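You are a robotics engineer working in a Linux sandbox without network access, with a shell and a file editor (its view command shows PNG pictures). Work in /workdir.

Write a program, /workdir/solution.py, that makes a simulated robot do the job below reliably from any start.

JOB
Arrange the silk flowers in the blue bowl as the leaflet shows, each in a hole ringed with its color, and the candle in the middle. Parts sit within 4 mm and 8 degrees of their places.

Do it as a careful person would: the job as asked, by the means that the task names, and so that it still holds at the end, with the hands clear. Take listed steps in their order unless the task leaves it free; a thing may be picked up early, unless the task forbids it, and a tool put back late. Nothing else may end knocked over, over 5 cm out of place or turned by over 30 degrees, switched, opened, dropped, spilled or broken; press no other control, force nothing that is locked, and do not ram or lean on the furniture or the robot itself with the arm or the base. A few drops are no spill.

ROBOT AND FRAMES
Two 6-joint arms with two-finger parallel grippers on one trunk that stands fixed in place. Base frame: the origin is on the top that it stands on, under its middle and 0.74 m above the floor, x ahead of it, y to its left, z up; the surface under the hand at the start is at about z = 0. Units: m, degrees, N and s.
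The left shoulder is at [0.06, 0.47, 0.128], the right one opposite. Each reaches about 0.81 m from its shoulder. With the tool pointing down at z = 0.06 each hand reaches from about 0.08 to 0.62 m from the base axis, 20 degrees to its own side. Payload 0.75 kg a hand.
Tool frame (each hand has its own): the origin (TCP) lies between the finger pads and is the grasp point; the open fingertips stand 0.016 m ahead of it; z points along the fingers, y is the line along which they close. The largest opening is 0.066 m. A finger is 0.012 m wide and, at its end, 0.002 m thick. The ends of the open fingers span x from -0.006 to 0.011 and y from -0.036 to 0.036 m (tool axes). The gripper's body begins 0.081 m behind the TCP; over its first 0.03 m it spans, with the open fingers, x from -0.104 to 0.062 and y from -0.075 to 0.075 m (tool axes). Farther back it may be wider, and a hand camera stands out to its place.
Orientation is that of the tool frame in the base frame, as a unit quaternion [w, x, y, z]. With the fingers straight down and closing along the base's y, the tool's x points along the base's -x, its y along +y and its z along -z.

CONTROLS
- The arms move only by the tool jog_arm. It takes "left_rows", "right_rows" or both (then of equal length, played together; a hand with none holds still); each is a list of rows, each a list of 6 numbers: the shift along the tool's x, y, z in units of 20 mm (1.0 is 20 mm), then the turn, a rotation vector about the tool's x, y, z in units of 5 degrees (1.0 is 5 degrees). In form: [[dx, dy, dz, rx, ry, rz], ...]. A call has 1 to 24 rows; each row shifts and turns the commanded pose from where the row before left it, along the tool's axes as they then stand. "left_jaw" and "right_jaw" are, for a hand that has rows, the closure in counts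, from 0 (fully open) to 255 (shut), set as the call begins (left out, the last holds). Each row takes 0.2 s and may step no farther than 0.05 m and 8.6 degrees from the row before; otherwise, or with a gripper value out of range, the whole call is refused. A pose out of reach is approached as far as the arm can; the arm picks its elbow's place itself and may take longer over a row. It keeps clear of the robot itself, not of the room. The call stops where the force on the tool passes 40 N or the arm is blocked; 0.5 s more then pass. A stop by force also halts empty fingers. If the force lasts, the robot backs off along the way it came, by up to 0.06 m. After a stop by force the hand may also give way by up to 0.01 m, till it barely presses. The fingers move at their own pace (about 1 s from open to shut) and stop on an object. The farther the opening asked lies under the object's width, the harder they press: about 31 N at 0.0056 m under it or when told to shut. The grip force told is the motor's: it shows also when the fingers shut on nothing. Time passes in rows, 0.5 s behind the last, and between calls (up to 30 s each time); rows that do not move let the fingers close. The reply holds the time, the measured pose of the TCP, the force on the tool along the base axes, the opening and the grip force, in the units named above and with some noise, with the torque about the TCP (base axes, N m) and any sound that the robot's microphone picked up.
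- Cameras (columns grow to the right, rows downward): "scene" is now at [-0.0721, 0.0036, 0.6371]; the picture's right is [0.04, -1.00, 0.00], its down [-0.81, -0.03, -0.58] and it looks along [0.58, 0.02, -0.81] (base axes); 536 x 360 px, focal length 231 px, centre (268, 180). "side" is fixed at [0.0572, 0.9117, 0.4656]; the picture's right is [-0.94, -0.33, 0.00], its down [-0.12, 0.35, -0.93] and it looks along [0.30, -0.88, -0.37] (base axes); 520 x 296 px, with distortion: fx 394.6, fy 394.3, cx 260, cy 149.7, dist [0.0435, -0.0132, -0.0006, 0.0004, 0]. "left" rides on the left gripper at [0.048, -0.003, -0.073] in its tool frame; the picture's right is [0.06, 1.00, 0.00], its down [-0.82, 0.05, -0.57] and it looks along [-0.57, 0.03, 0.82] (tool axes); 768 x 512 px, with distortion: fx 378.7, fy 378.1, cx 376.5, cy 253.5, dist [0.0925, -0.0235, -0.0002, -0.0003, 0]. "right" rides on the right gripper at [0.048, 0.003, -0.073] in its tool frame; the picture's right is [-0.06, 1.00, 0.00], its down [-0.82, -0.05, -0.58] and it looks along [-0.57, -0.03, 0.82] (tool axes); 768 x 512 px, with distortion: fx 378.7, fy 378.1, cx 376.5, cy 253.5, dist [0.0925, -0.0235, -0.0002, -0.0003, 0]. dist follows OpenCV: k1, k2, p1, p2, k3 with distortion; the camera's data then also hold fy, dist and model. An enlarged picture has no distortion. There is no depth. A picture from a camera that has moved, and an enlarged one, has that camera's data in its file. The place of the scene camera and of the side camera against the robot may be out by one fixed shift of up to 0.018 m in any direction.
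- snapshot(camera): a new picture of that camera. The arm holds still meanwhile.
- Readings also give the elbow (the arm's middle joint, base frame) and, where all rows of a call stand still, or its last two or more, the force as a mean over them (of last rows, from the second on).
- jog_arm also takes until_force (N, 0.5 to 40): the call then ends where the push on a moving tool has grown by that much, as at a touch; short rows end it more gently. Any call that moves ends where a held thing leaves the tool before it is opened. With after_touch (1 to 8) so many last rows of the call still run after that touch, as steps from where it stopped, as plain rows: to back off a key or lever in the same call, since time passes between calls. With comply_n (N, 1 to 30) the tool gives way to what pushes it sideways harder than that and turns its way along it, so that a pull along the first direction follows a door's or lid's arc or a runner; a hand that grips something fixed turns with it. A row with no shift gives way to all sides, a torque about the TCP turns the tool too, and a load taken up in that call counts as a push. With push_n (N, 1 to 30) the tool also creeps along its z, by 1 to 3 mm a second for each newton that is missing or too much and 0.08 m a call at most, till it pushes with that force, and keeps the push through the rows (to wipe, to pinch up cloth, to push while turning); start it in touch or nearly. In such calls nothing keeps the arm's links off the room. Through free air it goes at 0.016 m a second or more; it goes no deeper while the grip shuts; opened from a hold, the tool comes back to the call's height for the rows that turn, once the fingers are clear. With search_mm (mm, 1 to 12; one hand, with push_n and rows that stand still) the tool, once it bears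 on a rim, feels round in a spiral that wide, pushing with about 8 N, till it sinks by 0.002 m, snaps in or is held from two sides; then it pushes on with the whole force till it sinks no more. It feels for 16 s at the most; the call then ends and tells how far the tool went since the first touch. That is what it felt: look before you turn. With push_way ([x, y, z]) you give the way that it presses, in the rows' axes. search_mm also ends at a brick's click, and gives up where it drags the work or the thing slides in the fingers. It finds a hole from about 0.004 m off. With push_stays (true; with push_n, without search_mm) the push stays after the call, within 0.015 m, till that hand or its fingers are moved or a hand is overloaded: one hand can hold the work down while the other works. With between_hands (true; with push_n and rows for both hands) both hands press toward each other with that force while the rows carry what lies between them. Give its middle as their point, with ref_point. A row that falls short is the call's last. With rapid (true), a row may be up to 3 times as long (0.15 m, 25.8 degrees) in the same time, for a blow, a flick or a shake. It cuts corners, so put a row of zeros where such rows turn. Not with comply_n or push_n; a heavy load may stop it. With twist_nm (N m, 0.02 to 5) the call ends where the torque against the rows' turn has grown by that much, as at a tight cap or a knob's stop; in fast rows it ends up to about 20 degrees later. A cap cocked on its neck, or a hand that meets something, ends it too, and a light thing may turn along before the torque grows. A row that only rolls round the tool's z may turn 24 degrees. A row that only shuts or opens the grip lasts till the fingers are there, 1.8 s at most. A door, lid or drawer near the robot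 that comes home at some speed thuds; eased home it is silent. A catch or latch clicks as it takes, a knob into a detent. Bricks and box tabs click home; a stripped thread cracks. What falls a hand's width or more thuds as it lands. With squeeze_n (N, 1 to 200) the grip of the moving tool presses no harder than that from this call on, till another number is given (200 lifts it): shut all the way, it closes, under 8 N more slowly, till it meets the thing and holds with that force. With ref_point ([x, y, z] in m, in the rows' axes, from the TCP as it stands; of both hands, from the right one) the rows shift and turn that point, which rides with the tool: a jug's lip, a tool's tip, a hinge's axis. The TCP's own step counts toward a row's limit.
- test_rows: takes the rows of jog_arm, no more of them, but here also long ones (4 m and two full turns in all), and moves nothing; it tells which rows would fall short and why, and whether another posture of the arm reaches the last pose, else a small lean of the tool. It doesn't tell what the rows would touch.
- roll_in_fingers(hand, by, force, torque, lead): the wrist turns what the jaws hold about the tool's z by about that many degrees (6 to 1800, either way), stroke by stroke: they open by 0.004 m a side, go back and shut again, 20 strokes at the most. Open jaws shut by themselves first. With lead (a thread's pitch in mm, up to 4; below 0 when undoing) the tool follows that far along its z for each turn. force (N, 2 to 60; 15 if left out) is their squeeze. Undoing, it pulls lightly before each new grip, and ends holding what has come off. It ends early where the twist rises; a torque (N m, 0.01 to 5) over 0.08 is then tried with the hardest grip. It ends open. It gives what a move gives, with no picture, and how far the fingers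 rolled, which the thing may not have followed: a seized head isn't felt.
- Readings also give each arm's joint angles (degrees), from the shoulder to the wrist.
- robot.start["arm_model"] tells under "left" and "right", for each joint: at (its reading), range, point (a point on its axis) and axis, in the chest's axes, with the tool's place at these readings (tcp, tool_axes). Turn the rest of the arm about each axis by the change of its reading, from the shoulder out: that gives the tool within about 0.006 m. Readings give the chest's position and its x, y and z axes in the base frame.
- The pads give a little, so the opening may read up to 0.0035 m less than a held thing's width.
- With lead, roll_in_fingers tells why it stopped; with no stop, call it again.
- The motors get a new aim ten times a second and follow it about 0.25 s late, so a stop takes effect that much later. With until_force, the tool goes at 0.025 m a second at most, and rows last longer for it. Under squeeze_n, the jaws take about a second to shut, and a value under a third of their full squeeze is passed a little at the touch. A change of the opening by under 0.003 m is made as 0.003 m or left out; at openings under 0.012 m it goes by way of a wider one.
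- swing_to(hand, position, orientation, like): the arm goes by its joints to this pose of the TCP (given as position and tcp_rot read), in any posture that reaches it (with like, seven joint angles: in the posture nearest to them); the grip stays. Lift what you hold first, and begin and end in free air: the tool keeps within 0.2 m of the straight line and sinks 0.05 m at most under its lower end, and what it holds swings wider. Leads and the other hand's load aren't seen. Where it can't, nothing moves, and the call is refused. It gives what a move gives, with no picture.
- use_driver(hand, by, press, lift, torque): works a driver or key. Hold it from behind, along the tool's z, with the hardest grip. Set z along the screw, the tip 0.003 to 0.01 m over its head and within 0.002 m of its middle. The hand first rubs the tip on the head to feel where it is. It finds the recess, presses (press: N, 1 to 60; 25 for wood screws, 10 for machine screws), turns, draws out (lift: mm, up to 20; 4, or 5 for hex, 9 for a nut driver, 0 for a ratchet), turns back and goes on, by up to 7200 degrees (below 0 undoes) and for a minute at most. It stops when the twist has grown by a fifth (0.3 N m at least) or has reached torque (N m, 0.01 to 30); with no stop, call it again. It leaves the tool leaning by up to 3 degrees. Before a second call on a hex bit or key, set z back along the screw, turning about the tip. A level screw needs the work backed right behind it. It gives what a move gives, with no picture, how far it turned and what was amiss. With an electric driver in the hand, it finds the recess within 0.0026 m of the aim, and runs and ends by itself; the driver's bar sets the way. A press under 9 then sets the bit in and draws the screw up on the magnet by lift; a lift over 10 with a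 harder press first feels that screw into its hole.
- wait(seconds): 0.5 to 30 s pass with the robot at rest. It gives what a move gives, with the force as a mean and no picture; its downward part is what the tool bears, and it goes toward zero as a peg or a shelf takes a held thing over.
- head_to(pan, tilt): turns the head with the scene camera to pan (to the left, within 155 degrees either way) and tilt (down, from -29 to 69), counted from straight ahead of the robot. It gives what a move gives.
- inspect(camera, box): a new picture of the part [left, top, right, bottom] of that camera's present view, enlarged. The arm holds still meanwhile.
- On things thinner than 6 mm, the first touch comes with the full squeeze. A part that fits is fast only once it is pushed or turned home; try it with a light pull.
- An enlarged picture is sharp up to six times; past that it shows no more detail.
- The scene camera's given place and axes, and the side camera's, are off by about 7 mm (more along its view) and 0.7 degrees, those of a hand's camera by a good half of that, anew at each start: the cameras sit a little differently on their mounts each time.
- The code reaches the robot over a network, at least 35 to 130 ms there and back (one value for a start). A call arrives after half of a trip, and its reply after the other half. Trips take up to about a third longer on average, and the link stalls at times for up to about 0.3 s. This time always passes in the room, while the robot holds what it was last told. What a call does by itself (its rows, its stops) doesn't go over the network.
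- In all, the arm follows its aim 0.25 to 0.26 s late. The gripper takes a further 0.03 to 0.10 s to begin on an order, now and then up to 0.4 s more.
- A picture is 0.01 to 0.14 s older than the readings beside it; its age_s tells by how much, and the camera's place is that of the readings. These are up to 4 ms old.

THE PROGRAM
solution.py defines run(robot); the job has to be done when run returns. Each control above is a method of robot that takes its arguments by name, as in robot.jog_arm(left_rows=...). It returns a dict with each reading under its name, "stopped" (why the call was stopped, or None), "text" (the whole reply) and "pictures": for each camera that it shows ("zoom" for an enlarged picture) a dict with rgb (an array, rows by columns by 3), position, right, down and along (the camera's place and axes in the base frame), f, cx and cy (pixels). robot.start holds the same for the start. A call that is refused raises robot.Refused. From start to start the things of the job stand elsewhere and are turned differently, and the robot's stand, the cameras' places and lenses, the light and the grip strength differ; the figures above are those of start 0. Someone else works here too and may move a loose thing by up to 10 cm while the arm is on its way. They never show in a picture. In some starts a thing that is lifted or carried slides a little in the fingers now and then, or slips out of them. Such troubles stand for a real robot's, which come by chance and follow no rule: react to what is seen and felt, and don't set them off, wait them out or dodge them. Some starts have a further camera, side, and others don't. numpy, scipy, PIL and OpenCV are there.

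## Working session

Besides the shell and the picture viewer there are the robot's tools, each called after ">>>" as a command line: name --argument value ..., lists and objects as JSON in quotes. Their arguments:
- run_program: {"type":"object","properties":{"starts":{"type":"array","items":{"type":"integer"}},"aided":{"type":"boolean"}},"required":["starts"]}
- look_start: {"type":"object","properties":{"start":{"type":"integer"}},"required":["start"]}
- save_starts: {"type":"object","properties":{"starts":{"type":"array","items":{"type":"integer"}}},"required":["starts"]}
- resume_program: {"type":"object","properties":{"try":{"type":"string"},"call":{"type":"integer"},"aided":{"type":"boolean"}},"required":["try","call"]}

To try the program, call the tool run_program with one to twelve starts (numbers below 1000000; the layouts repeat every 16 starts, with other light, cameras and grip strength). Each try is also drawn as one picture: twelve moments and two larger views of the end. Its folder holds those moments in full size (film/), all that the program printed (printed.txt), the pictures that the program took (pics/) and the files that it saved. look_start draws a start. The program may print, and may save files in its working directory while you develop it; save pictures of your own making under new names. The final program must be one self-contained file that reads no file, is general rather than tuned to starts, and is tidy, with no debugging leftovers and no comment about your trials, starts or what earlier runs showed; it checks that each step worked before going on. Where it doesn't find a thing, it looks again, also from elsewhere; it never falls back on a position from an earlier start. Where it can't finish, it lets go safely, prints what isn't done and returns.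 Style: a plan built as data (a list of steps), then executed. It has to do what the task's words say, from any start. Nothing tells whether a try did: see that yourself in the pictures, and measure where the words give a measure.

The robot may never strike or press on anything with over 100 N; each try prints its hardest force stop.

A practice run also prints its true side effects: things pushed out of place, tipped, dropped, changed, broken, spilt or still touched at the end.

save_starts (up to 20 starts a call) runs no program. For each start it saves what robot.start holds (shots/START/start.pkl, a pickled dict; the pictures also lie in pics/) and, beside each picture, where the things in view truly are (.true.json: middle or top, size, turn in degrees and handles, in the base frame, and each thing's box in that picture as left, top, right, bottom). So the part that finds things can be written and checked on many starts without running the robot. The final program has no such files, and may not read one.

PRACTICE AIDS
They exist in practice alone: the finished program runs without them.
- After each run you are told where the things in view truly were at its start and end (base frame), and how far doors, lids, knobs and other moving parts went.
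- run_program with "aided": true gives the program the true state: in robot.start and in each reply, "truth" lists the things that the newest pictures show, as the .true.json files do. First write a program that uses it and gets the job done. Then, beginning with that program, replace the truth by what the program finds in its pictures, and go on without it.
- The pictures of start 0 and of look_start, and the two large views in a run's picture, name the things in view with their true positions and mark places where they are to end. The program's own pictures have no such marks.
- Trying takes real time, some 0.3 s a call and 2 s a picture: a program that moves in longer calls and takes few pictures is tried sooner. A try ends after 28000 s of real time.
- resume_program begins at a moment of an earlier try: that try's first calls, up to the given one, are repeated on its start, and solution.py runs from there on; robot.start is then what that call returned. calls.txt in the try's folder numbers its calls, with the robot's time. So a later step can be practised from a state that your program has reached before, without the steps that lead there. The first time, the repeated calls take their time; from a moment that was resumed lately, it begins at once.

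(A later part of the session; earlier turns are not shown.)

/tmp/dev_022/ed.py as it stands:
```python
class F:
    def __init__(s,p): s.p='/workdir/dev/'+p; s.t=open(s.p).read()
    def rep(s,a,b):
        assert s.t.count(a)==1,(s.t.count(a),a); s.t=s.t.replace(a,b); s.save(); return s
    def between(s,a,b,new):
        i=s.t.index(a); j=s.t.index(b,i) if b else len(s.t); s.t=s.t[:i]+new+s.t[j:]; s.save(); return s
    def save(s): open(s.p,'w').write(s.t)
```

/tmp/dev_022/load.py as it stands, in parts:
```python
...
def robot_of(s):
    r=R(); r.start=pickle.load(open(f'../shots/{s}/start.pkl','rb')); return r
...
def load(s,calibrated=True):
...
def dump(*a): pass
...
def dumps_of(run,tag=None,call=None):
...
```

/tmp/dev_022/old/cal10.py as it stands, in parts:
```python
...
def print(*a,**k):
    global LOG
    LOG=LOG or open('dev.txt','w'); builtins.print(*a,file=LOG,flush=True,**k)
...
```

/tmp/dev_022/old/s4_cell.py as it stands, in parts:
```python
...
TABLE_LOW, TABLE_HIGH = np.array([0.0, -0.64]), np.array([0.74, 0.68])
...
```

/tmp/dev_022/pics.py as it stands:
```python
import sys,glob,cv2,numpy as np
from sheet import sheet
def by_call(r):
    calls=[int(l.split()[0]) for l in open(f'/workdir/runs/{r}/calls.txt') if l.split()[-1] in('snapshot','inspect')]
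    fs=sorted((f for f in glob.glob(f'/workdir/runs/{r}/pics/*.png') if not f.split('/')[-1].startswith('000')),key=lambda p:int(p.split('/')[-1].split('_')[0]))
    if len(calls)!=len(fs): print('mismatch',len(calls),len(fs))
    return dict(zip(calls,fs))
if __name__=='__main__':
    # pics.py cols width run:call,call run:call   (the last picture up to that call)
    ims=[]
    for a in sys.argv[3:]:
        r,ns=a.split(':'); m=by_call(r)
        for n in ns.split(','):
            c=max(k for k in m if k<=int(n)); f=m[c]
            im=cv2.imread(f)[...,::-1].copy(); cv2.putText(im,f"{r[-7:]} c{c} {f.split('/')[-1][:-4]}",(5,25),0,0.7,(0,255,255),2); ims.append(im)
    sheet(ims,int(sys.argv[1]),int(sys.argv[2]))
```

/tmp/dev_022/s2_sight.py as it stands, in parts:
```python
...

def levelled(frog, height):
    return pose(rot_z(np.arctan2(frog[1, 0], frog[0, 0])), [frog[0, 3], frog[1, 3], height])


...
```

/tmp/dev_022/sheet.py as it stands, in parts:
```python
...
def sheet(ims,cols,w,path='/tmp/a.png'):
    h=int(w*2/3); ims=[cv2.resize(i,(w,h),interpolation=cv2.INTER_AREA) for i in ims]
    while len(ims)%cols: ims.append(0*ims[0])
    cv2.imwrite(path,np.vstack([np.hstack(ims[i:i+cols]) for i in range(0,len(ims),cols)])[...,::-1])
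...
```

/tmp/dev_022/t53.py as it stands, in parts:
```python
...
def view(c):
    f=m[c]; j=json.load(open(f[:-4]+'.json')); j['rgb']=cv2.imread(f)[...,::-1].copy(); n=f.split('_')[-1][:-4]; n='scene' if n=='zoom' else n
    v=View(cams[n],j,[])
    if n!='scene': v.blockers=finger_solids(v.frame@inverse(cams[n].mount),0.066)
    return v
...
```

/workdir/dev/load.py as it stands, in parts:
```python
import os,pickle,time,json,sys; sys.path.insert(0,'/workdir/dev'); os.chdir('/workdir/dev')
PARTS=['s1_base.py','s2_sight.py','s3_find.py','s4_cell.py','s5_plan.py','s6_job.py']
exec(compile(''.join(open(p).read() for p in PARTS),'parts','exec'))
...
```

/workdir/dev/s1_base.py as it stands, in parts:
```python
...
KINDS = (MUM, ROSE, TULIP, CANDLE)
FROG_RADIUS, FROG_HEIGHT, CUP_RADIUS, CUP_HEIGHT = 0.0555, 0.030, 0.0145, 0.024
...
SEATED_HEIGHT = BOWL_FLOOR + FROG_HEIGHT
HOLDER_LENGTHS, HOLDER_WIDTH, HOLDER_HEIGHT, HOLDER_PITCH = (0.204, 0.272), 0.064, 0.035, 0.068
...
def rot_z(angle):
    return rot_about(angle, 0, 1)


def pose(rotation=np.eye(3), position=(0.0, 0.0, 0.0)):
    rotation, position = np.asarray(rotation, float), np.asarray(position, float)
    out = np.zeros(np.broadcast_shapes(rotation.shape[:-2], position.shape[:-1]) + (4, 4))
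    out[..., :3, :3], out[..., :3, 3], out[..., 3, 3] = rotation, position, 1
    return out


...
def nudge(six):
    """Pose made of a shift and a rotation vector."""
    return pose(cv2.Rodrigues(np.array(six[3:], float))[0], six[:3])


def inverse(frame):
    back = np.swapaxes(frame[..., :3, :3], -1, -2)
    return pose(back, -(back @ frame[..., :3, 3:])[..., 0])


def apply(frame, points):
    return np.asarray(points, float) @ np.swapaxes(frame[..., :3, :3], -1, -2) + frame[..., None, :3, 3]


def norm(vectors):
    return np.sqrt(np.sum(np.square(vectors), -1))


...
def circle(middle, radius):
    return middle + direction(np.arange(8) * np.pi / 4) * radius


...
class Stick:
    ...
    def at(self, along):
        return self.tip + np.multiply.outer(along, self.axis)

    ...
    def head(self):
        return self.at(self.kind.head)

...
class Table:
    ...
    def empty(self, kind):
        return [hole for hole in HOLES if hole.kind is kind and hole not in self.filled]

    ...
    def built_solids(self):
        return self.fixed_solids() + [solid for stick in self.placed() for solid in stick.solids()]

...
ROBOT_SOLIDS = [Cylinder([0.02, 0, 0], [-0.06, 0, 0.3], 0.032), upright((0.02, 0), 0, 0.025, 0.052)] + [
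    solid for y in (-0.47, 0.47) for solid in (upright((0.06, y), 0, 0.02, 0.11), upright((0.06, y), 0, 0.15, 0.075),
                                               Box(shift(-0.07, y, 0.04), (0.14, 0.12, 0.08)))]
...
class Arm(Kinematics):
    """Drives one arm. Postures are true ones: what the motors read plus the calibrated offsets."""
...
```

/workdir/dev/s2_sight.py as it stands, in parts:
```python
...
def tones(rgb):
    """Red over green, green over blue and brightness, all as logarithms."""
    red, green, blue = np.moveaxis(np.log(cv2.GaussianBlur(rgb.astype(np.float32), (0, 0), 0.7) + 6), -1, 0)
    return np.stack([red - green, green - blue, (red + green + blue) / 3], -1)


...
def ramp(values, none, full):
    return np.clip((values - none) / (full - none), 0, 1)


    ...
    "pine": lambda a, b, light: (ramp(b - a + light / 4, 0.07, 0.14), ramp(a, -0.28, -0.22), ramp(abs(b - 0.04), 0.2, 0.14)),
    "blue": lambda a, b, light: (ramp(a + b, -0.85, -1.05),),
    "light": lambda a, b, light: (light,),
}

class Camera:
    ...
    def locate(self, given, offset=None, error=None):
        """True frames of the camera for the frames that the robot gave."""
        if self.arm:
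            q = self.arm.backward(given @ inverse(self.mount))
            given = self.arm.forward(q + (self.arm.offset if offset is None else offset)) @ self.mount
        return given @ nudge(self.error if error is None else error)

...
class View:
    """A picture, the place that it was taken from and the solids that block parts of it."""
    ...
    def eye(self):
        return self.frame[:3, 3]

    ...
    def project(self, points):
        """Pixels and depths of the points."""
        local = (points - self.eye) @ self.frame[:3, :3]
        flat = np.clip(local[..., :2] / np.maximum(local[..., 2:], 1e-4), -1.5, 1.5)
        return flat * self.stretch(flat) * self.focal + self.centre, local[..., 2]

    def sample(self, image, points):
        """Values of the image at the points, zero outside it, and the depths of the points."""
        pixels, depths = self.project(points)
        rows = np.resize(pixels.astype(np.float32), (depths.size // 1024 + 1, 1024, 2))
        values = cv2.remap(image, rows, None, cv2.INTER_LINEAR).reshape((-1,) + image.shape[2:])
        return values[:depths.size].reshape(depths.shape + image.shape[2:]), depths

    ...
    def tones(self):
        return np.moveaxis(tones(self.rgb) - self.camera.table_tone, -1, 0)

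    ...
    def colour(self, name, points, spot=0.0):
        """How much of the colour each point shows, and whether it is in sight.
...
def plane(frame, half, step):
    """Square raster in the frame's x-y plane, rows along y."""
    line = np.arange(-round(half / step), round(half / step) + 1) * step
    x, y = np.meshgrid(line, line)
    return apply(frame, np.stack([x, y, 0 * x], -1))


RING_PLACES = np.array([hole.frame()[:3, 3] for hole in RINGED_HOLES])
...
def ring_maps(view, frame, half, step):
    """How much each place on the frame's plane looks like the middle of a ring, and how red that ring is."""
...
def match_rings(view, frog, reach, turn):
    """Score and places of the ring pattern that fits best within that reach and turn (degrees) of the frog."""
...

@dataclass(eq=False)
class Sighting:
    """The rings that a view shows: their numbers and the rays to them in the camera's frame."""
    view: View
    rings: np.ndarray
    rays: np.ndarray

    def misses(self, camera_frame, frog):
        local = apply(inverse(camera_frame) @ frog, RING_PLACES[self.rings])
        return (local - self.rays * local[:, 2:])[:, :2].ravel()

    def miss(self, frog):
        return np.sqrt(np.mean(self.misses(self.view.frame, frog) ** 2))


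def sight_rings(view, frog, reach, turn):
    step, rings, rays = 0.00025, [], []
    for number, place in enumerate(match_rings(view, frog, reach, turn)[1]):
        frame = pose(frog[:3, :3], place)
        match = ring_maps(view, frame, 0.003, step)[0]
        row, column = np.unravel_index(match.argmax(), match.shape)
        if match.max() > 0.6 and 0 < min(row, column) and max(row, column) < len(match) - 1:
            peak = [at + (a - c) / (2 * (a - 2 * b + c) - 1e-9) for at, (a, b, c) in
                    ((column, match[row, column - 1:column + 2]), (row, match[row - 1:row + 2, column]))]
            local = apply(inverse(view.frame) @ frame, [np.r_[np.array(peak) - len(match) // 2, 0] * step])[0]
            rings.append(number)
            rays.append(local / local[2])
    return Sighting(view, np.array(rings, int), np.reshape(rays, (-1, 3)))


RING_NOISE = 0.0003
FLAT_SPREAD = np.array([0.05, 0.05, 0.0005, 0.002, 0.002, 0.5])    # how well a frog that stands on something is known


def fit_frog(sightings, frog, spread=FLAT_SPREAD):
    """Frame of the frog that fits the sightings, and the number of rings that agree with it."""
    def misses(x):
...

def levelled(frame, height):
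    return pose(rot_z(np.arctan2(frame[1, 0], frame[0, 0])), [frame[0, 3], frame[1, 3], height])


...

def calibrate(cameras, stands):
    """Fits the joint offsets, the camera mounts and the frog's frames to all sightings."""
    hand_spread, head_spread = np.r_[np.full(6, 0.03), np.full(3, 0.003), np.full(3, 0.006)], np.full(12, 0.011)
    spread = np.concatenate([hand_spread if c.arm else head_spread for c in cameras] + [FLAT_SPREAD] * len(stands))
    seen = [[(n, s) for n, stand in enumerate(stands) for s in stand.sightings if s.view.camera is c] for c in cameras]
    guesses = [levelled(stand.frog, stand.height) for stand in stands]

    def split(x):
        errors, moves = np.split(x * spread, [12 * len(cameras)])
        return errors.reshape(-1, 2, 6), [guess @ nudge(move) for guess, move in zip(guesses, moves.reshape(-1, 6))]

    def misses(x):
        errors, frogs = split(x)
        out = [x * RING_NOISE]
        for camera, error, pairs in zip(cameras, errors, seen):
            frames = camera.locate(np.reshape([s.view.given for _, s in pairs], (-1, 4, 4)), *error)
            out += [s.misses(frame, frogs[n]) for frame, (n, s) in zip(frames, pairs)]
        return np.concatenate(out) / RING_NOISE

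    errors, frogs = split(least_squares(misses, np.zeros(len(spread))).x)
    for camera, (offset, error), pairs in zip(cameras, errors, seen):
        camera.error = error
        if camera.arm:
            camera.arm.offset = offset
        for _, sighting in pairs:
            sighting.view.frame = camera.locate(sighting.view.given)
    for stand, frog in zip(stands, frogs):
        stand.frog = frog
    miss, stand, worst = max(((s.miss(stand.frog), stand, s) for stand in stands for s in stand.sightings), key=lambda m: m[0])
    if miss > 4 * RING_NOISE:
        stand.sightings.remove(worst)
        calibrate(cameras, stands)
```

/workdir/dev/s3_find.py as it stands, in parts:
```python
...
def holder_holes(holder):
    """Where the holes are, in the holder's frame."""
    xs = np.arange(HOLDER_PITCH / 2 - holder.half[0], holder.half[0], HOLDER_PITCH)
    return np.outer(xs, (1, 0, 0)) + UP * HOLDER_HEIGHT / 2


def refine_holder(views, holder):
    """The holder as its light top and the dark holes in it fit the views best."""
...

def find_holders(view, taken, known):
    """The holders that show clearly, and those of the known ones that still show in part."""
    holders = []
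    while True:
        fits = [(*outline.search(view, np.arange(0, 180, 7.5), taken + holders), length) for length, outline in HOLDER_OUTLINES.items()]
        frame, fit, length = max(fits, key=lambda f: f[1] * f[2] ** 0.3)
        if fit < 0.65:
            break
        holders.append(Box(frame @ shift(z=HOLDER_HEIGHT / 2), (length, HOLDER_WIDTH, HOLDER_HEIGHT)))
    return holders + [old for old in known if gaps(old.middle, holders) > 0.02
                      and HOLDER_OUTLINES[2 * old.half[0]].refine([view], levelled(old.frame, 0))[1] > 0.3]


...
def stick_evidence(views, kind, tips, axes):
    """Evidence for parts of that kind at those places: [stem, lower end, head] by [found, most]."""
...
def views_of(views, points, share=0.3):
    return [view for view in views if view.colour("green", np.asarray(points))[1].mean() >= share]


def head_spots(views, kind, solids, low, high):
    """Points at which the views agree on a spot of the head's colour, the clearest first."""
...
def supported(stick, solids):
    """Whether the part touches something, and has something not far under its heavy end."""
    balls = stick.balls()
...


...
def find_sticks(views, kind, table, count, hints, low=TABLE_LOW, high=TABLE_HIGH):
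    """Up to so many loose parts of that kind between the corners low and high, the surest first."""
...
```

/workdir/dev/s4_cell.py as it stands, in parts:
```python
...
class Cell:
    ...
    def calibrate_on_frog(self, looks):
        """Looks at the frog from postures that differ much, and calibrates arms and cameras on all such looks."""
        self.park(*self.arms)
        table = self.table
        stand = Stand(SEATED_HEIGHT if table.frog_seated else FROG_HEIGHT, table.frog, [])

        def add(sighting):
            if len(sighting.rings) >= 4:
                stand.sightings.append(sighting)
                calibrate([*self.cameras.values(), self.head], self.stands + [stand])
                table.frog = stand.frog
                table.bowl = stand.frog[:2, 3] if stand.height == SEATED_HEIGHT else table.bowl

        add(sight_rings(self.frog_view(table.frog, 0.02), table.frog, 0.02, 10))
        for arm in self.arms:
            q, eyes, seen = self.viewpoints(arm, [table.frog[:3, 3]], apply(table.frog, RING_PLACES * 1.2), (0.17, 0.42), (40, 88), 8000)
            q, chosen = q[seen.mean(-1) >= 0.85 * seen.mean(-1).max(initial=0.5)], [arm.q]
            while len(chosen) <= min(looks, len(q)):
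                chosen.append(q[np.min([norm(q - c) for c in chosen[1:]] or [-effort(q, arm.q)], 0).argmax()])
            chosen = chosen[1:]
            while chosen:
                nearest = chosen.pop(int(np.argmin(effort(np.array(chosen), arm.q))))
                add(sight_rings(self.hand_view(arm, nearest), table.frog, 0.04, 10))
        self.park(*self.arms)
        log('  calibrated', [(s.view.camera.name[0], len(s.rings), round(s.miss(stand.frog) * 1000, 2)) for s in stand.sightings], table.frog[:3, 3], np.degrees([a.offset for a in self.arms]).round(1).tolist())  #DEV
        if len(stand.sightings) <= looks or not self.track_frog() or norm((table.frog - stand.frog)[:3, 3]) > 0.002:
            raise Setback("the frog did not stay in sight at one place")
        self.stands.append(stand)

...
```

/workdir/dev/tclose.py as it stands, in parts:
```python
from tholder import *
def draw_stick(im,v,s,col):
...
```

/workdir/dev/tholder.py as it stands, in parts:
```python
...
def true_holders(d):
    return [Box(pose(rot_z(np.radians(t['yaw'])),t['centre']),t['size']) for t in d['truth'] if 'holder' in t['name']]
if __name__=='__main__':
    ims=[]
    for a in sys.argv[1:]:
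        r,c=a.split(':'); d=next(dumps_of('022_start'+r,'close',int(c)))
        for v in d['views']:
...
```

```bash
cd /workdir/dev; python - <<'EOF'
from ed import F
f=F('s2_sight.py')
f.between('@dataclass(eq=False)\nclass Sighting','RING_NOISE = ','''@dataclass(eq=False)
class Sighting:
    """Marks of a thing that a view shows: their places on the thing and the rays to them in the camera's frame."""
    view: View
    marks: np.ndarray
    rays: np.ndarray

    def misses(self, camera_frame, thing):
        local = apply(inverse(camera_frame) @ thing, self.marks)
        return (local - self.rays * local[:, 2:])[:, :2].ravel()

    def miss(self, thing):
        return np.sqrt(np.mean(self.misses(self.view.frame, thing) ** 2))


def sight_marks(view, marks, frames, matcher):
    """Finds each mark near its frame, at the peak of the matcher's map."""
    step, found, rays = 0.00025, [], []
    for mark, frame in zip(marks, frames):
        match = matcher(view, frame, 0.003, step)
        row, column = np.unravel_index(match.argmax(), match.shape)
        if match.max() > 0.6 and 0 < min(row, column) and max(row, column) < len(match) - 1:
            peak = [at + (a - c) / (2 * (a - 2 * b + c) - 1e-9) for at, (a, b, c) in
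                    ((column, match[row, column - 1:column + 2]), (row, match[row - 1:row + 2, column]))]
            local = apply(inverse(view.frame) @ frame, [np.r_[np.array(peak) - len(match) // 2, 0] * step])[0]
            found.append(mark)
            rays.append(local / local[2])
    return Sighting(view, np.reshape(found, (-1, 3)), np.reshape(rays, (-1, 3)))


def sight_rings(view, frog, reach, turn):
    frames = pose(frog[:3, :3], match_rings(view, frog, reach, turn)[1])
    return sight_marks(view, RING_PLACES, frames, lambda *where: ring_maps(*where)[0])


''')
f.between('@dataclass\nclass Stand','def calibrate','''@dataclass
class Stand:
    """The frog or a holder standing level at one place, and the sightings of it there."""
    height: float
    frame: np.ndarray
    sightings: list
    noise: float = RING_NOISE


''')
f.between('def calibrate',None,'''def calibrate(cameras, stands):
    """Fits the joint offsets, the camera mounts and the stands' frames to all sightings."""
    hand_spread, head_spread = np.r_[np.full(6, 0.03), np.full(3, 0.003), np.full(3, 0.006)], np.full(12, 0.011)
    spread = np.concatenate([hand_spread if c.arm else head_spread for c in cameras] + [FLAT_SPREAD] * len(stands))
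    seen = [[(n, s) for n, stand in enumerate(stands) for s in stand.sightings if s.view.camera is c] for c in cameras]
    guesses = [levelled(stand.frame, stand.height) for stand in stands]

    def split(x):
        errors, moves = np.split(x * spread, [12 * len(cameras)])
        return errors.reshape(-1, 2, 6), [guess @ nudge(move) for guess, move in zip(guesses, moves.reshape(-1, 6))]

    def misses(x):
        errors, things = split(x)
        out = [x]
        for camera, error, pairs in zip(cameras, errors, seen):
            frames = camera.locate(np.reshape([s.view.given for _, s in pairs], (-1, 4, 4)), *error)
            out += [s.misses(frame, things[n]) / stands[n].noise for frame, (n, s) in zip(frames, pairs)]
        return np.concatenate(out)

    errors, things = split(least_squares(misses, np.zeros(len(spread))).x)
    for camera, (offset, error), pairs in zip(cameras, errors, seen):
        camera.error = error
        if camera.arm:
            camera.arm.offset = offset
        for _, sighting in pairs:
            sighting.view.frame = camera.locate(sighting.view.given)
    for stand, thing in zip(stands, things):
        stand.frame = thing
    miss, stand, worst = max(((s.miss(stand.frame) / stand.noise, stand, s) for stand in stands for s in stand.sightings), key=lambda m: m[0])
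    if miss > 4:
        stand.sightings.remove(worst)
        calibrate(cameras, stands)
''')
f=F('s4_cell.py'); f.t=f.t.replace('stand.frog','stand.frame').replace('sighting.rings','sighting.marks').replace('len(s.rings)','len(s.marks)'); f.save()
F('s3_find.py').rep('def find_holders','''def hole_map(view, frame, half, step):
    """How much each place on the frame's plane looks like the middle of a holder's hole."""
    light = view.sample(view.tones[2], plane(frame, half + 0.007, step))[0]
    hole = ramp(norm(plane(pose(), 0.007, step)), 0.0035, 0.0048).astype(np.float32)
    return cv2.matchTemplate(light, hole, cv2.TM_CCOEFF_NORMED) - 0.2


def sight_holes(view, holder):
    holes, holder = holder_holes(holder), refine_holder([view], holder)
    seen = view.colour("light", apply(holder.frame, circle(holes[:, None], 0.009).reshape(-1, 3)))[1].reshape(-1, 8).all(-1)
    return sight_marks(view, holes[seen], holder.frame @ pose(position=holes[seen]), hole_map)


def find_holders''')
EOF
cat > tcal.py <<'EOF'
from tholder import *
from pics import by_call
def replay(run):
    r=robot_of(0); arms=[Arm(r,n) for n in ('left','right')]; cams={a.name:Camera(r,a.name,a) for a in arms}; cams['scene']=Camera(r,'scene')
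    m=by_call(run); L=open(f'../runs/{run}/dev.txt').read().split('\n'); num=lambda l:int(l[1:].split('|')[0])
    ends=[num(l) for l in L if ' calibrated ' in l]; D=list(dumps_of(run)); stands=[]
    for e in ends[:2]:
        d=[d for d in D if d['tag']=='survey' and d['call']>e][0]; frog=d['table'].frog
        s0=max(num(l) for l in L if 'STEP calibrate' in l and num(l)<e)
        st=Stand(SEATED_HEIGHT if frog[2,3]>0.05 else FROG_HEIGHT,frog,[])
        for c in sorted(m):
            if s0<c<=e:
                p=m[c]; j=json.load(open(p[:-4]+'.json')); j['rgb']=cv2.imread(p)[...,::-1].copy(); n=p.split('_')[-1][:-4].replace('zoom','scene')
                s=sight_rings(View(cams[n],j,[]),st.frame,0.04,10)
                if len(s.marks)>=4:
                    st.sightings.append(s); calibrate(list(cams.values()),stands+[st])
        stands.append(st)
    def rebind(views):
        for v in views:
            tone=v.camera.table_tone; v.camera=cams[v.camera.name]; v.camera.table_tone=tone; v.frame=v.camera.locate(v.given)
        return views
    return arms,cams,stands,D,rebind
def report(D,rebind,T):
    out=[]
    for d in D:
        if d['tag']!='close': continue
        for v in rebind(d['views']):
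            for h in d['table'].holders:
                if norm(v.eye-h.middle)>0.33: continue
                t=min(T,key=lambda t:norm(t.middle-h.middle))
                if not hasattr(v,'sg'): v.sg={}
                if id(h) not in v.sg: v.sg[id(h)]=sight_holes(v,h)
                s=v.sg[id(h)]
                if len(s.marks)==0: continue
                f=t.frame if t.frame[:3,0]@h.frame[:3,0]>0 else t.frame@pose(rot_z(np.pi))
                w=s.rays@v.frame[:3,:3].T; p=v.eye+w*((0.035-v.eye[2])/w[:,2])[:,None]
                out.append((v.camera.name,h.middle[1]>0,(p-apply(f,s.marks)).mean(0)[:2]*1000))
    o=''
    for n,side in (('right',False),('left',False),('left',True)):
        e=np.array([x for a,b,x in out if a==n and b==side]).reshape(-1,2)
        if len(e): o+=f" {n[0]}{'RL'[int(side)]} n{len(e)} m{np.median(e,0).round(1)} sd{e.std(0).round(1)}"
    return re.sub(' +',' ',o)
if __name__=='__main__':
  for r in sys.argv[1:]:
    arms,cams,stands,D,rebind=replay('022_start'+r)
    T={}
    for dd in D:
        for t in true_holders(dd): T[tuple(t.middle.round(2))]=t
    T=list(T.values()); tf=[t for d in D[3:] for t in d['truth'] if 'frog' in t['name']][0]['centre']
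    def rms(): return np.round(1000*np.sqrt(np.mean([s.miss(st.frame)**2 for st in stands for s in st.sightings])),2), ((stands[-1].frame[:2,3]-tf[:2])*1000).round(1)
    print(r,'frog only',*rms(),report(D,rebind,T))
    d=[d for d in D if d['tag']=='survey' and len(d['views'])>6][0]; V=rebind(d['views']); t0=time.time()
    extra=[]
    for h in d['table'].holders:
        S=[sight_holes(v,h) for v in views_of(V,apply(h.frame,holder_holes(h)))]
        extra.append((h,[s for s in S if len(s.marks)]))
    t1=time.time()
    for noise in (0.001,):
        H=[Stand(HOLDER_HEIGHT/2,h.frame,list(S),noise) for h,S in extra]
        calibrate(list(cams.values()),stands+H)
        print('  +holes',noise,*rms(),report(D,rebind,T),'| t',round(t1-t0,1),round(time.time()-t1,1))
    print('    ',[''.join(f"{s.view.camera.name[0]}{len(s.marks)}:{s.miss(st.frame)*1000:.1f} " for s in st.sightings) for st in H])
EOF
time python tcal.py 64 70 65
```

```text
64 frog only 0.2 [9.2 4.3]  rR n18 m[13.6 2.6] sd[3.2 2.9] lR n3 m[13.8 2.3] sd[2. 1.6] lL n2 m[2.4 7.1] sd[0.9 0.8]
  +holes 0.001 0.24 [8.  3.4]  rR n17 m[11.6 4.3] sd[3.1 2.9] lR n3 m[11.6 1. ] sd[1.4 0.4] lL n2 m[1.7 5.5] sd[1. 0.] | t 1.3 0.5
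     ['s4:0.5 s4:0.4 r3:0.7 r2:0.6 ', 's1:0.8 s3:0.8 r3:1.1 r1:0.8 ', 's2:0.0 ']
70 frog only 0.33 [8.5 1.4]  rR n5 m[11.2 1.3] sd[0.4 0.6] lL n4 m[10.3 2.5] sd[0.8 1. ]
  +holes 0.001 0.33 [8.6 1.4]  rR n5 m[11. 1.1] sd[0.4 0.8] lL n4 m[10.3 2.5] sd[0.9 1. ] | t 1.4 0.6
     ['s2:0.4 s3:0.2 r4:0.5 ', 's2:0.8 l1:1.0 l1:0.4 ', 's2:0.5 s1:0.2 r3:0.8 r3:0.4 r3:0.5 ']
65 frog only 0.22 [ 2.9 -1.5]  rR n11 m[-1.3 -2.9] sd[0.8 0.9] lR n1 m[ 0.6 -2.1] sd[0. 0.] lL n1 m[ 8.4 -3.2] sd[0. 0.]
  +holes 0.001 0.22 [ 2.9 -1.6]  rR n11 m[-1. -2.7] sd[0.7 0.8] lR n1 m[ 0.5 -2. ] sd[0. 0.] lL n1 m[ 8.5 -3.2] sd[0. 0.] | t 1.2 0.4
     ['s4:0.1 s4:0.2 r3:0.3 r3:0.4 ', 's1:0.1 s2:0.1 s1:0.1 r3:0.3 r2:0.7 ', 's2:0.0 ']
real	0m38.030s
user	0m51.897s
sys	0m0.934s
```

```bash
cd /workdir/dev; cat > tcal2.py <<'EOF'
from tcal import *
for r in sys.argv[1:]:
    arms,cams,stands,D,rebind=replay('022_start'+r)
    T={}
    for dd in D:
        for t in true_holders(dd): T[tuple(t.middle.round(2))]=t
    T=list(T.values()); tf=[t for d in D[3:] for t in d['truth'] if 'frog' in t['name']][0]['centre']
    def rms(): return np.round(1000*np.sqrt(np.mean([s.miss(st.frame)**2 for st in stands for s in st.sightings])),2), ((stands[-1].frame[:2,3]-tf[:2])*1000).round(1)
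    print(r,'frog only',*rms(),report(D,rebind,T),np.degrees([a.offset for a in arms]).round(1).tolist())
    d0=[d for d in D if d['tag']=='survey' and len(d['views'])>6][0]
    V=rebind([v for d in D if d['call']>=d0['call'] and d['tag']!='review' for v in d['views'] if v.camera.name!='scene' or d is d0])
    H=[]
    for h in d0['table'].holders:
        S=[sight_holes(v,h) for v in views_of(V,apply(h.frame,holder_holes(h))) if norm(v.eye-h.middle)<0.5 or v.camera.name=='scene']
        H.append(Stand(HOLDER_HEIGHT/2,h.frame,[s for s in S if len(s.marks)],0.001))
    n=[len(st.sightings) for st in H]
    calibrate(list(cams.values()),stands+H)
    print('  +all',*rms(),report(D,rebind,T),np.degrees([a.offset for a in arms]).round(1).tolist(),n)
    print('    ',[''.join(f"{s.view.camera.name[0]}{len(s.marks)}:{s.miss(st.frame)*1000:.1f} " for s in st.sightings) for st in H])
EOF
time python tcal2.py 64
```

```text
64 frog only 0.2 [9.2 4.3]  rR n18 m[13.6 2.6] sd[3.2 2.9] lR n3 m[13.8 2.3] sd[2. 1.6] lL n2 m[2.4 7.1] sd[0.9 0.8] [[-2.8, -0.1, 0.2, 4.4, -0.3, -2.9], [0.3, 0.1, 0.1, 0.9, -4.4, 2.0]]
  +all 0.25 [8.  3.4]  rR n18 m[12.8 2.9] sd[3. 2.3] lR n3 m[11.7 1.1] sd[1.2 0.2] lL n2 m[1.6 4.9] sd[0.7 0.4] [[-2.6, 0.1, 0.2, 4.4, -0.2, -2.8], [0.4, 0.3, -0.0, 1.0, -4.3, 2.3]] [16, 19, 17]
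     ['s4:0.2 s4:0.2 r2:0.2 r3:1.6 l2:1.3 l2:1.5 r2:1.5 r1:2.2 r1:0.2 r2:1.1 l2:1.1 r4:0.7 r2:0.4 r2:2.9 r1:1.0 l1:1.2 ', 's1:1.0 s3:1.1 r1:0.8 r1:0.9 r2:0.4 r1:0.5 r1:1.0 r2:1.8 r1:1.9 r3:2.0 r2:1.6 r2:0.5 r3:0.6 r1:0.8 r3:1.0 r1:0.3 r1:3.7 r2:1.7 r2:1.7 ', 's2:0.5 l2:0.6 l2:0.2 l1:0.7 l1:0.6 l1:0.5 l2:0.3 l2:0.4 l1:0.6 l1:0.3 l2:0.4 l1:0.2 l1:0.2 l2:0.5 l2:0.9 l1:0.3 l1:0.2 ']
real	0m20.074s
user	0m22.042s
sys	0m1.186s
```

```bash
cd /workdir/dev; cp /tmp/dev_022/s2_sight.py s2_sight.py; mv tcal.py tcal2.py old/; python - <<'EOF'
from ed import F
F('s2_sight.py').rep('''    "blue": lambda a, b, light: (ramp(a + b, -0.85, -1.05),),
''','''    "blue": lambda a, b, light: (ramp(a + b, -0.85, -1.05),),
    "light": lambda a, b, light: (light,),
''').rep('''def levelled(frog, height):
    return pose(rot_z(np.arctan2(frog[1, 0], frog[0, 0])), [frog[0, 3], frog[1, 3], height])''','''def levelled(frame, height):
    return pose(rot_z(np.arctan2(frame[1, 0], frame[0, 0])), [frame[0, 3], frame[1, 3], height])''')
f=F('s4_cell.py'); f.t=f.t.replace('stand.frame','stand.frog').replace('sighting.marks','sighting.rings').replace('len(s.marks)','len(s.rings)'); f.save()
F('s3_find.py').between('def hole_map','def find_holders','')
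EOF
diff s4_cell.py /tmp/dev_022/s4_cell.py | wc -l
cat > tsurv.py <<'EOF'
from tclose import *
r,c,k=sys.argv[1],int(sys.argv[2]),KINDS[int(sys.argv[3])]; at=np.array(eval(sys.argv[4]))
d=next(dumps_of(r if '_' in r else '022_start'+r,'survey',c)); tb=d['table']; V=d['views']
tb.holders=[refine_holder(V,h) for h in tb.holders]
sp=head_spots(V,k,tb.built_solids()+ROBOT_SOLIDS,TABLE_LOW,TABLE_HIGH)[:20]; print((sp*1000).round().astype(int).tolist())
found=find_sticks(V,k,tb,5,tb.loose)
for s in found: print(s.head.round(3).tolist(),s.axis.round(2).tolist(),s.fit.round(2).tolist(),round(s.score))
ims=[]
for v in V:
    p,dd=v.project(at[None]); p=p[0].astype(int)
    if dd[0]<0 or not(0<p[0]<v.size[0] and 0<p[1]<v.size[1]): continue
    im=v.rgb.copy()
    for s in found: draw_stick(im,v,s,(255,0,255))
    R_=int(0.11*v.focal[0]/dd[0]); im=cv2.copyMakeBorder(im,R_,R_,R_,R_,0)[p[1]:p[1]+2*R_,p[0]:p[0]+2*R_].copy()
    im=cv2.resize(im,(450,300)) if 0 else im
    cv2.putText(im,v.camera.name,(5,15),0,0.5,(0,255,255),1); ims.append(im)
sheet(ims,4,400)
EOF
python tsurv.py 64 147 1 "(0.517,-0.244,0.02)"
```

```text
8
[[177, 89, 20], [499, -212, 20], [261, -100, 20], [135, 68, 130], [429, -184, 106], [219, -93, 106], [408, -177, 130], [450, -247, 70], [422, -268, 106], [611, 19, 34], [576, 61, 94]]
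[0.173, 0.086, 0.022] [0.9, -0.39, 0.19] [0.93, 0.85, 0.99] 110
[0.266, -0.103, 0.02] [-0.11, -0.98, 0.14] [0.9, 0.65, 0.84] 94
```

View /tmp/a.png

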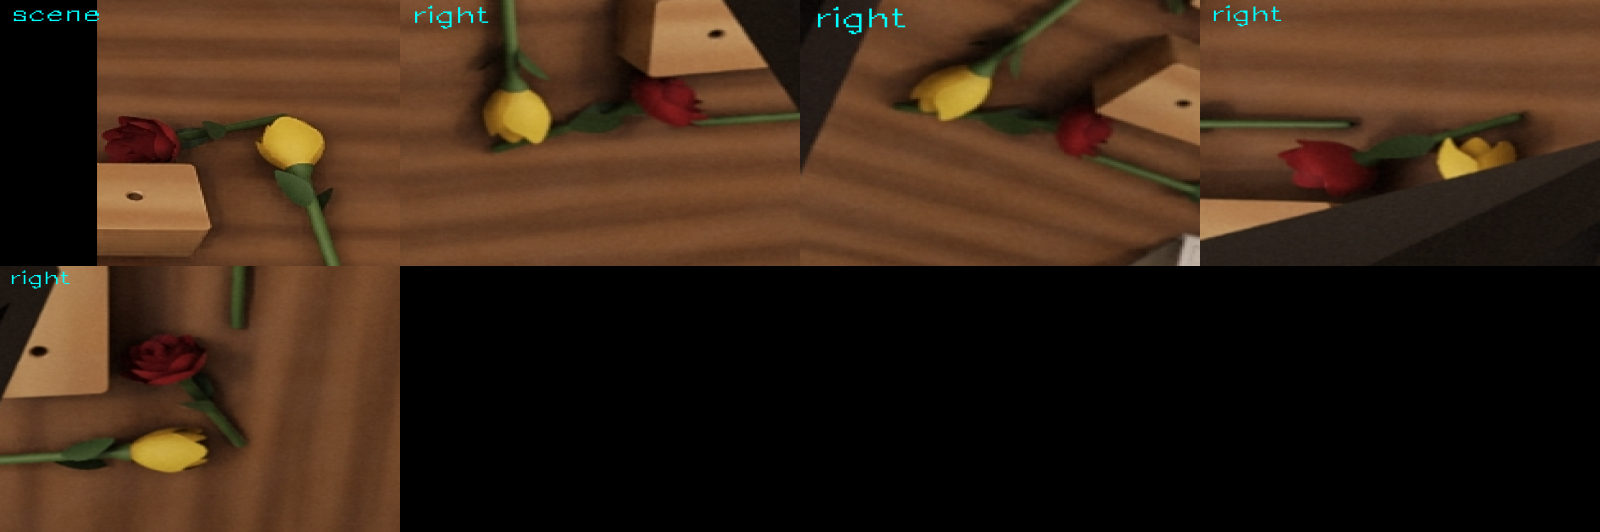

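```bash
cd /workdir/dev; cat > tacc.py <<'EOF'
from load import *
import pickle
# all refined candidates of surveys and close looks, with their distance from a true part
rows=[]; orig=refine_stick
def spy(views,stick,prior=resting_score,spread=0.004):
    s=orig(views,stick,prior,spread); ev=stick_evidence(views,s.kind,s.tip,s.axis)
    CUR.append((s,prior is standing_score,ev)); return s
refine_stick=spy
for r in sys.argv[2:]:
    for d in dumps_of('022_start'+r):
        if d['tag']=='review' or d['call']<100: continue
        tb=d['table']; V=d['views']; st=d['extra']
        if d['tag']=='survey': tb.holders=[refine_holder(V,h) for h in tb.holders]
        for k in ([st.kind] if st else KINDS):
            CUR=[]
            out=find_sticks(V,k,tb,3,[st],st.head[:2]-0.13,st.head[:2]+0.13) if st else find_sticks(V,k,tb,len(tb.empty(k)),tb.loose)
            for s,standing,ev in CUR:
                rows.append(dict(run=r,call=d['call'],tag=d['tag'],kind=KINDS.index(k),head=s.head,mid=s.at(k.length/2),axis=s.axis,fit=s.fit,score=s.score,ev=ev,standing=standing,out=any(s is o for o in out),sup=supported(s,tb.built_solids()),
                   placed=min([norm(s.head-o.head) for o in tb.placed()]+[1]),truth=[(t['name'],t['centre']) for t in d['truth']]))
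pickle.dump(rows,open(sys.argv[1],'wb'))
EOF
(python tacc.py /tmp/acc1.pkl 64 65 67 74 75 76 & python tacc.py /tmp/acc2.pkl 69 70 73 77 78 79; wait); python - <<'EOF'
import pickle,numpy as np
np.set_printoptions(precision=2,suppress=True,linewidth=190)
R=pickle.load(open('/tmp/acc1.pkl','rb'))+pickle.load(open('/tmp/acc2.pkl','rb')); print(len(R))
for r in R:
    if r['run']=='64' and r['kind']==1 and r['tag']=='survey' and np.linalg.norm(r['head'][:2]-(0.5,-0.21))<0.03: print(r['call'],r['axis'],r['fit'],round(r['score']),r['ev'][:,1],r['out'])
EOF
```

```text
0
```

```bash
cd /workdir/dev; sed -i 's/^refine_stick=spy/import load as LM; LM=sys.modules["load"]; LM.refine_stick=spy/' tacc.py; (python tacc.py /tmp/acc1.pkl 64 65 67 74 75 76 & python tacc.py /tmp/acc2.pkl 69 70 73 77 78 79; wait); python - <<'EOF'
import pickle,numpy as np
np.set_printoptions(precision=2,suppress=True,linewidth=190)
R=pickle.load(open('/tmp/acc1.pkl','rb'))+pickle.load(open('/tmp/acc2.pkl','rb')); print(len(R))
for r in R:
    if r['run']=='64' and r['kind']==1 and r['tag']=='survey' and np.linalg.norm(r['head'][:2]-(0.5,-0.21))<0.03: print(r['call'],r['axis'],r['fit'],round(r['score']),r['ev'][:,1],r['out'])
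EOF
```

```text
2014
147 [-0.48  0.85  0.22] [0.08 0.18 0.86] 37 [52.   15.6  34.45] False
147 [-0.49  0.85  0.18] [ 0.07 -0.17  0.84] 37 [52.  15.6 37.7] False
284 [-0.21  0.94 -0.26] [-0.22 -0.22  0.83] 17 [51.35 15.6  36.4 ] False
284 [-0.5   0.83  0.25] [ 0.07 -0.29  0.88] 36 [48.1  11.7  37.05] False
441 [-0.49  0.85  0.19] [-0.1  -0.15  0.91] 33 [50.05 15.6  39.  ] False
441 [-0.49  0.85  0.19] [-0.09 -0.15  0.91] 33 [50.05 15.6  39.  ] False
441 [ 0.73 -0.65  0.19] [0.   0.   0.83] 39 [ 0.    0.   42.25] False
524 [-0.46  0.87  0.19] [ 0.14 -0.22  0.92] 42 [52.   15.6  37.05] False
563 [-0.37 -0.91  0.2 ] [ 0.46 -0.15  0.67] 51 [52.  15.6 41.6] True
563 [ 0.53  0.24 -0.81] [0.57 0.67 0.56] 34 [13.65  3.9  42.9 ] False
657 [-0.5   0.84  0.2 ] [0.43 0.31 0.94] 63 [55.25 11.7  32.5 ] True
```

```bash
cd /workdir/dev; cat > tacc2.py <<'EOF'
import pickle,numpy as np
np.set_printoptions(precision=2,suppress=True,linewidth=190)
R=pickle.load(open('/tmp/acc1.pkl','rb'))+pickle.load(open('/tmp/acc2.pkl','rb'))
N=['chrys','rose','tulip','candle']; T={}
for r in R:
    for n,c in r['truth']:
        for k,x in enumerate(N):
            if x in n: T.setdefault((r['run'],k),set()).add(tuple(np.round(c,3)))
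for r in R:
    t=np.array(list(T.get((r['run'],r['kind']),[(9,9,9)]))); r['d']=np.linalg.norm(t-r['mid'],axis=1).min(); r['true']=r['d']<0.024
def show(r): print(r['run'],r['call'],r['tag'][0],N[r['kind']],'ST' if r['standing'] else '',r['head'],r['fit'],round(r['score']),'found',r['ev'][:,0].round(),'d',round(r['d']*1000),'pl',round(r['placed']*1000),'OUT' if r['out'] else '')
if __name__=='__main__':
    print('ghosts given out:')
    for r in R:
        if r['out'] and not r['true']: show(r)
    for tag in ('close','survey'):
        for k in range(4):
            X=[r for r in R if r['out'] and r['true'] and r['tag']==tag and r['kind']==k and not r['standing']]
            if X: print(tag,N[k],len(X),'stem',np.percentile([r['fit'][0] for r in X],[0,3,20]),'head',np.percentile([r['fit'][2] for r in X],[0,3,20]),'score',np.percentile([r['score'] for r in X],[0,3,20]))
            X=[r for r in R if r['out'] and r['true'] and r['tag']==tag and r['kind']==k and r['standing']]
            if X: print(tag,N[k],'standing',len(X),'stem',np.percentile([r['fit'][0] for r in X],[0,3,20]),'head',np.percentile([r['fit'][2] for r in X],[0,3,20]),'score',np.percentile([r['score'] for r in X],[0,3,20]))
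EOF
python tacc2.py
```

```text
ghosts given out:
64 524 s rose ST [ 0.42 -0.18  0.11] [-0.39  0.    0.77] 19 found [-3.  0. 17.] d 99 pl 261 OUT
64 563 s rose  [ 0.5  -0.2   0.03] [ 0.46 -0.15  0.67] 51 found [24. -2. 28.] d 62 pl 305 OUT
64 623 c rose  [0.57 0.14 0.02] [0.37 0.   0.78] 10 found [3. 0. 5.] d 155 pl 143 OUT
67 381 c rose  [0.11 0.15 0.16] [0.78 0.73 0.56] 15 found [10.  3.  2.] d 92 pl 69 OUT
74 509 c tulip  [ 0.37 -0.08  0.04] [0.52 0.18 0.34] 24 found [14.  1.  7.] d 30 pl 136 OUT
76 193 c chrys  [ 0.53 -0.13  0.02] [0.37 0.23 0.55] 19 found [10.  2.  3.] d 30 pl 283 OUT
69 145 s tulip  [ 0.48 -0.39  0.01] [0.64 0.26 0.96] 48 found [14.  2. 30.] d 27 pl 1000 OUT
70 263 s chrys  [0.58 0.14 0.02] [0.3  0.32 0.4 ] 20 found [9. 4. 4.] d 219 pl 341 OUT
70 268 c chrys ST [ 0.42 -0.15  0.11] [-0.35  0.    0.81] 5 found [-3.  0.  3.] d 213 pl 307 OUT
70 268 c chrys  [0.59 0.18 0.03] [0.38 0.2  0.41] 18 found [10.  2.  5.] d 195 pl 345 OUT
77 425 c tulip  [ 0.39 -0.38  0.05] [ 0.76 -0.54  0.3 ] 23 found [19. -3.  6.] d 28 pl 465 OUT
77 462 c tulip  [ 0.37 -0.11  0.06] [0.39 0.   0.21] 6 found [4. 0. 3.] d 128 pl 211 OUT
78 147 c chrys ST [ 0.38 -0.17  0.11] [-0.35  0.    0.71] 5 found [-3.  0.  3.] d 202 pl 1000 OUT
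78 449 c tulip  [0.29 0.01 0.1 ] [0.83 0.16 0.62] 15 found [9. 1. 3.] d 76 pl 59 OUT
79 198 c chrys  [0.34 0.52 0.07] [0.94 0.   0.25] 17 found [12.  0.  3.] d 36 pl 409 OUT
close chrys 47 stem [0.44 0.63 0.98] head [0.43 0.55 0.68] score [18.44 33.89 47.86]
close rose 51 stem [0.61 0.71 0.94] head [0.74 0.83 0.97] score [22.32 25.52 47.73]
close rose standing 1 stem [-0.33 -0.33 -0.33] head [0.97 0.97 0.97] score [19.86 19.86 19.86]
close tulip 45 stem [0.57 0.82 0.97] head [0.27 0.77 0.92] score [17.23 37.9  47.71]
close candle standing 12 stem [0.4  0.41 0.47] head [0.24 0.33 0.52] score [15.67 16.68 22.63]
survey chrys 45 stem [0.32 0.6  0.82] head [0.44 0.55 0.75] score [36.5  37.89 62.89]
survey rose 74 stem [0.43 0.53 0.76] head [0.46 0.85 0.92] score [31.16 51.95 67.9 ]
survey tulip 97 stem [0.31 0.42 0.67] head [0.55 0.65 0.81] score [41.55 50.05 63.48]
survey candle standing 33 stem [0.49 0.5  0.59] head [0.45 0.49 0.88] score [19.35 19.64 24.61]
```

```bash
cd /workdir/dev; python - <<'EOF'
import glob,json,pickle
for s in range(16):
    seen={}
    for f in glob.glob(f'../shots/{s}/pics/*.true.json')+glob.glob(f'../shots/{s}/*.true.json'):
        j=json.load(open(f)); j=j if isinstance(j,list) else j.get('things',j)
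        for t in j:
            if any(k in t['name'] for k in ('chrys','rose','tulip','candle')): seen[t['name'],tuple(round(x,2) for x in t['centre'])]=round(t.get('tilt',0))
    print(s,len(seen),[(n[0].split()[-1][:5],v) for n,v in seen.items() if v<70 or 'candle' in n[0]])
EOF
cat tplan.py
```

```text
0 10 [('candl', 0)]
1 10 [('candl', 0)]
2 10 [('candl', 0)]
3 10 [('candl', 0)]
4 10 [('candl', 0)]
5 10 [('candl', 0)]
6 10 [('candl', 0)]
7 10 [('candl', 0)]
8 10 [('candl', 0)]
9 10 [('candl', 0)]
10 10 [('rose', 60), ('candl', 0)]
11 10 [('candl', 0)]
12 10 [('candl', 0)]
13 10 [('rose', 0), ('candl', 0)]
14 10 [('candl', 0)]
15 10 [('candl', 0)]
exec(open('/workdir/dev/load.py').read())
for s in map(int,sys.argv[1:]):
    D=pickle.load(open(f'../data/col{s}.pkl','rb')); job=Job(robot_of(s)); job.table=tb=table_of(D); t0=time.time()
    tb.loose=[Stick([k for k in KINDS if k.name==n][0],t,a) for n,t,a in pickle.load(open(f'../data/sticks{s}.pkl','rb'))]
    arm,g,turn=job.plan_frog(); tb.frog=pose(rot_z(turn),[*tb.bowl,0.077]); line=f'{s} frog {arm.name[0]} {np.degrees(np.arccos(-g[2,2])):.0f} turn {np.degrees(turn):.0f} ({time.time()-t0:.0f}s)'
    for k in KINDS:
        line+=' | '
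        for _ in range(7):
            st=[x for x in tb.loose if x.kind is k]
            if not st: break
            try:
                e=job.plan_errand(st,0); tb.loose.remove(e.stick); line+=f' {e.arm.name[0]}{e.hold.lean}'+('s' if e.hold.at<k.head else 'a' if e.hold.ahead else '')
                if e.hole: line+=f'/{job.plan_put(e.arm,e.hold.held(),e.hold.radius,e.hole).score:.1f}'; tb.filled.append(e.hole)
                else: line+='>'; tb.loose.append(e.hold.held().moved(job.plan_lay_down(e.arm,e.hold.held(),e.hold.radius)))
            except Setback as x: line+=f' !!{x} {[x.head.round(2).tolist() for x in st]}'; break
    print(line,f'{time.time()-t0:.0f}s',flush=True)
```

```bash
cd /workdir/dev; cat tgrip.py | head -40; for r in 019 020 021 022; do for f in ../runs/${r}_start*/dev.txt; do grep -B14 "did not close" $f | grep "errand\|at grasp\|  grip" | sed 's/  */ /g; s/|[0-9]*|[0-9]*s//' | tr '\n' ' ' | sed "s|^|${f:8:11} |; s/\(grip [0-9. ]*\)/\1\n/g" ; done; done | cut -c1-200
```

```text
import re,glob,sys,numpy as np
np.set_printoptions(precision=1,suppress=True,linewidth=170)
rows=[]
for f in sorted(glob.glob(f'../runs/{sys.argv[1]}_start*/dev.txt')):
    cur=None
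    for l in open(f):
        nums=lambda s:[float(x) for x in re.findall(r'-?\d+\.?\d*(?:e-?\d+)?',s)]
        if ' close ' in l: kind=l.split('close ')[1][:5]
        if 'errand' in l: cur=dict(f=f[-10:-8],call=l[1:4],kind=kind,lean=float(l.split('lean ')[1].split()[0]),head=nums(l.split('[')[-1]))
        if 'at grasp' in l and cur: cur['at']=nums(l.split('at grasp')[1])[:3]
        if 'in hand' in l and cur and 'at' in cur:
            cur['grip']=nums(l.split('grip')[1])[:3]; cur['turn']=nums(l.split('turned')[1])[0]; rows.append(cur); cur=None
for k in('chrys','rose ','tulip','candl'):
    R=[r for r in rows if r['kind']==k]; g=np.array([r['grip'] for r in R]); a=np.array([r['at'] for r in R]); lean=np.radians([r['lean'] for r in R])
    along=-g[:,0]*np.sin(lean)-g[:,2]*np.cos(lean); across=g[:,0]*np.cos(lean)-g[:,2]*np.sin(lean)
    print(k,len(R),'grip mean',g.mean(0),'sd',g.std(0),'max',np.abs(g).max(0),'| +at',(g+a).mean(0),(g+a).std(0),'| along',along.mean().round(1),along.std().round(1),'across',across.mean().round(1),across.std().round(1),'turn',np.percentile([r['turn'] for r in R],[50,90,100]))
for r in rows:
    if np.abs(r['grip']).max()>5.5: print(r)
021_start45 [624] errand right lean 90 at 0.10400000000000001 hole None [ 0.2322 -0.1496 0.0165] [631] at grasp [-0.9 -0.3 -1.7] [-0.1 0.2 1.2] [632] grip 0.0117 0.0060125 
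021_start54 [368] errand left lean 45 at 0.102 hole 120 [0.5477 0.3937 0.0239] [376] at grasp [ 1.3 1.2 -3.6] [ 4.7 -1. -0.5] [377] grip 0.0 0.036 
021_start56 [334] errand right lean -45 at 0.103 hole 180 [ 0.4982 -0.1454 0.0214] [341] at grasp [-5.9 -0.9 -2.8] [-1.8 -0.1 0.9] [342] grip 0.0 0.032 
021_start57 [281] errand right lean -90 at 0.05399999999999999 hole None [ 0.3244 -0.0557 0.016 ] [290] at grasp [ 3.2 -0.5 -0.6] [-0.9 -2.5 1.1] [291] grip 0.0163 0.0060125 
021_start59 [450] errand right lean -90 at 0.12200000000000001 hole None [ 0.2075 -0.2763 0.0153] [459] at grasp [ 3.7 0.5 -5.1] [-7.6 -3.7 22.3] [460] grip 0.0125 0.0060125 
[503] errand right lean 90 at 0.12200000000000001 hole None [ 0.2121 -0.2774 0.0156] [510] at grasp [-2.2 -5.6 -6.7] [-10.6 -8.6 32.8] [511] grip 0.0246 0.0060125 
021_start63 [602] errand right lean -90 at 0.039999999999999994 hole None [ 0.4968 -0.0642 0.0115] [611] at grasp [-3.5 -0.3 -0.4] [-3.1 -1.2 0.8] [612] grip 0.0 0.017575 
022_start64 [233] errand left lean -90 at 0.102 hole 0 [0.4116 0.2528 0.0238] [243] at grasp [-0.1 0.2 0.4] [-2.2 2.5 0.8] [244] grip 0.0 0.036 
[567] errand right lean -120 at 0.103 hole None [ 0.4951 -0.206 0.0199] [576] at grasp [ 0.7 0.7 -2. ] [1.4 0. 1.4] [577] grip 0.0067 0.032 
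022_start69 [609] errand right lean -60 at 0.103 hole 180 [ 0.419 -0.1625 0.0234] [618] at grasp [ 0.8 -1.4 -4.7] [1.9 3. 1.8] [619] grip 0.0 0.032 
022_start73 [232] errand left lean 30 at 0.102 hole 120 [0.5019 0.0782 0.0232] [244] at grasp [-1. -1.5 0. ] [-2.3 2. 0.8] [245] grip 0.0 0.036 
[291] errand left lean 45 at 0.102 hole 120 [0.5056 0.0502 0.023 ] [301] at grasp [ 4.5 1.6 -3.4] [-3.5 3.2 3. ] [302] grip 0.0 0.036 grep: ../runs/019_start*/dev.txt: No such file or directory
grep: ../runs/020_start*/dev.txt: No such file or directory
```

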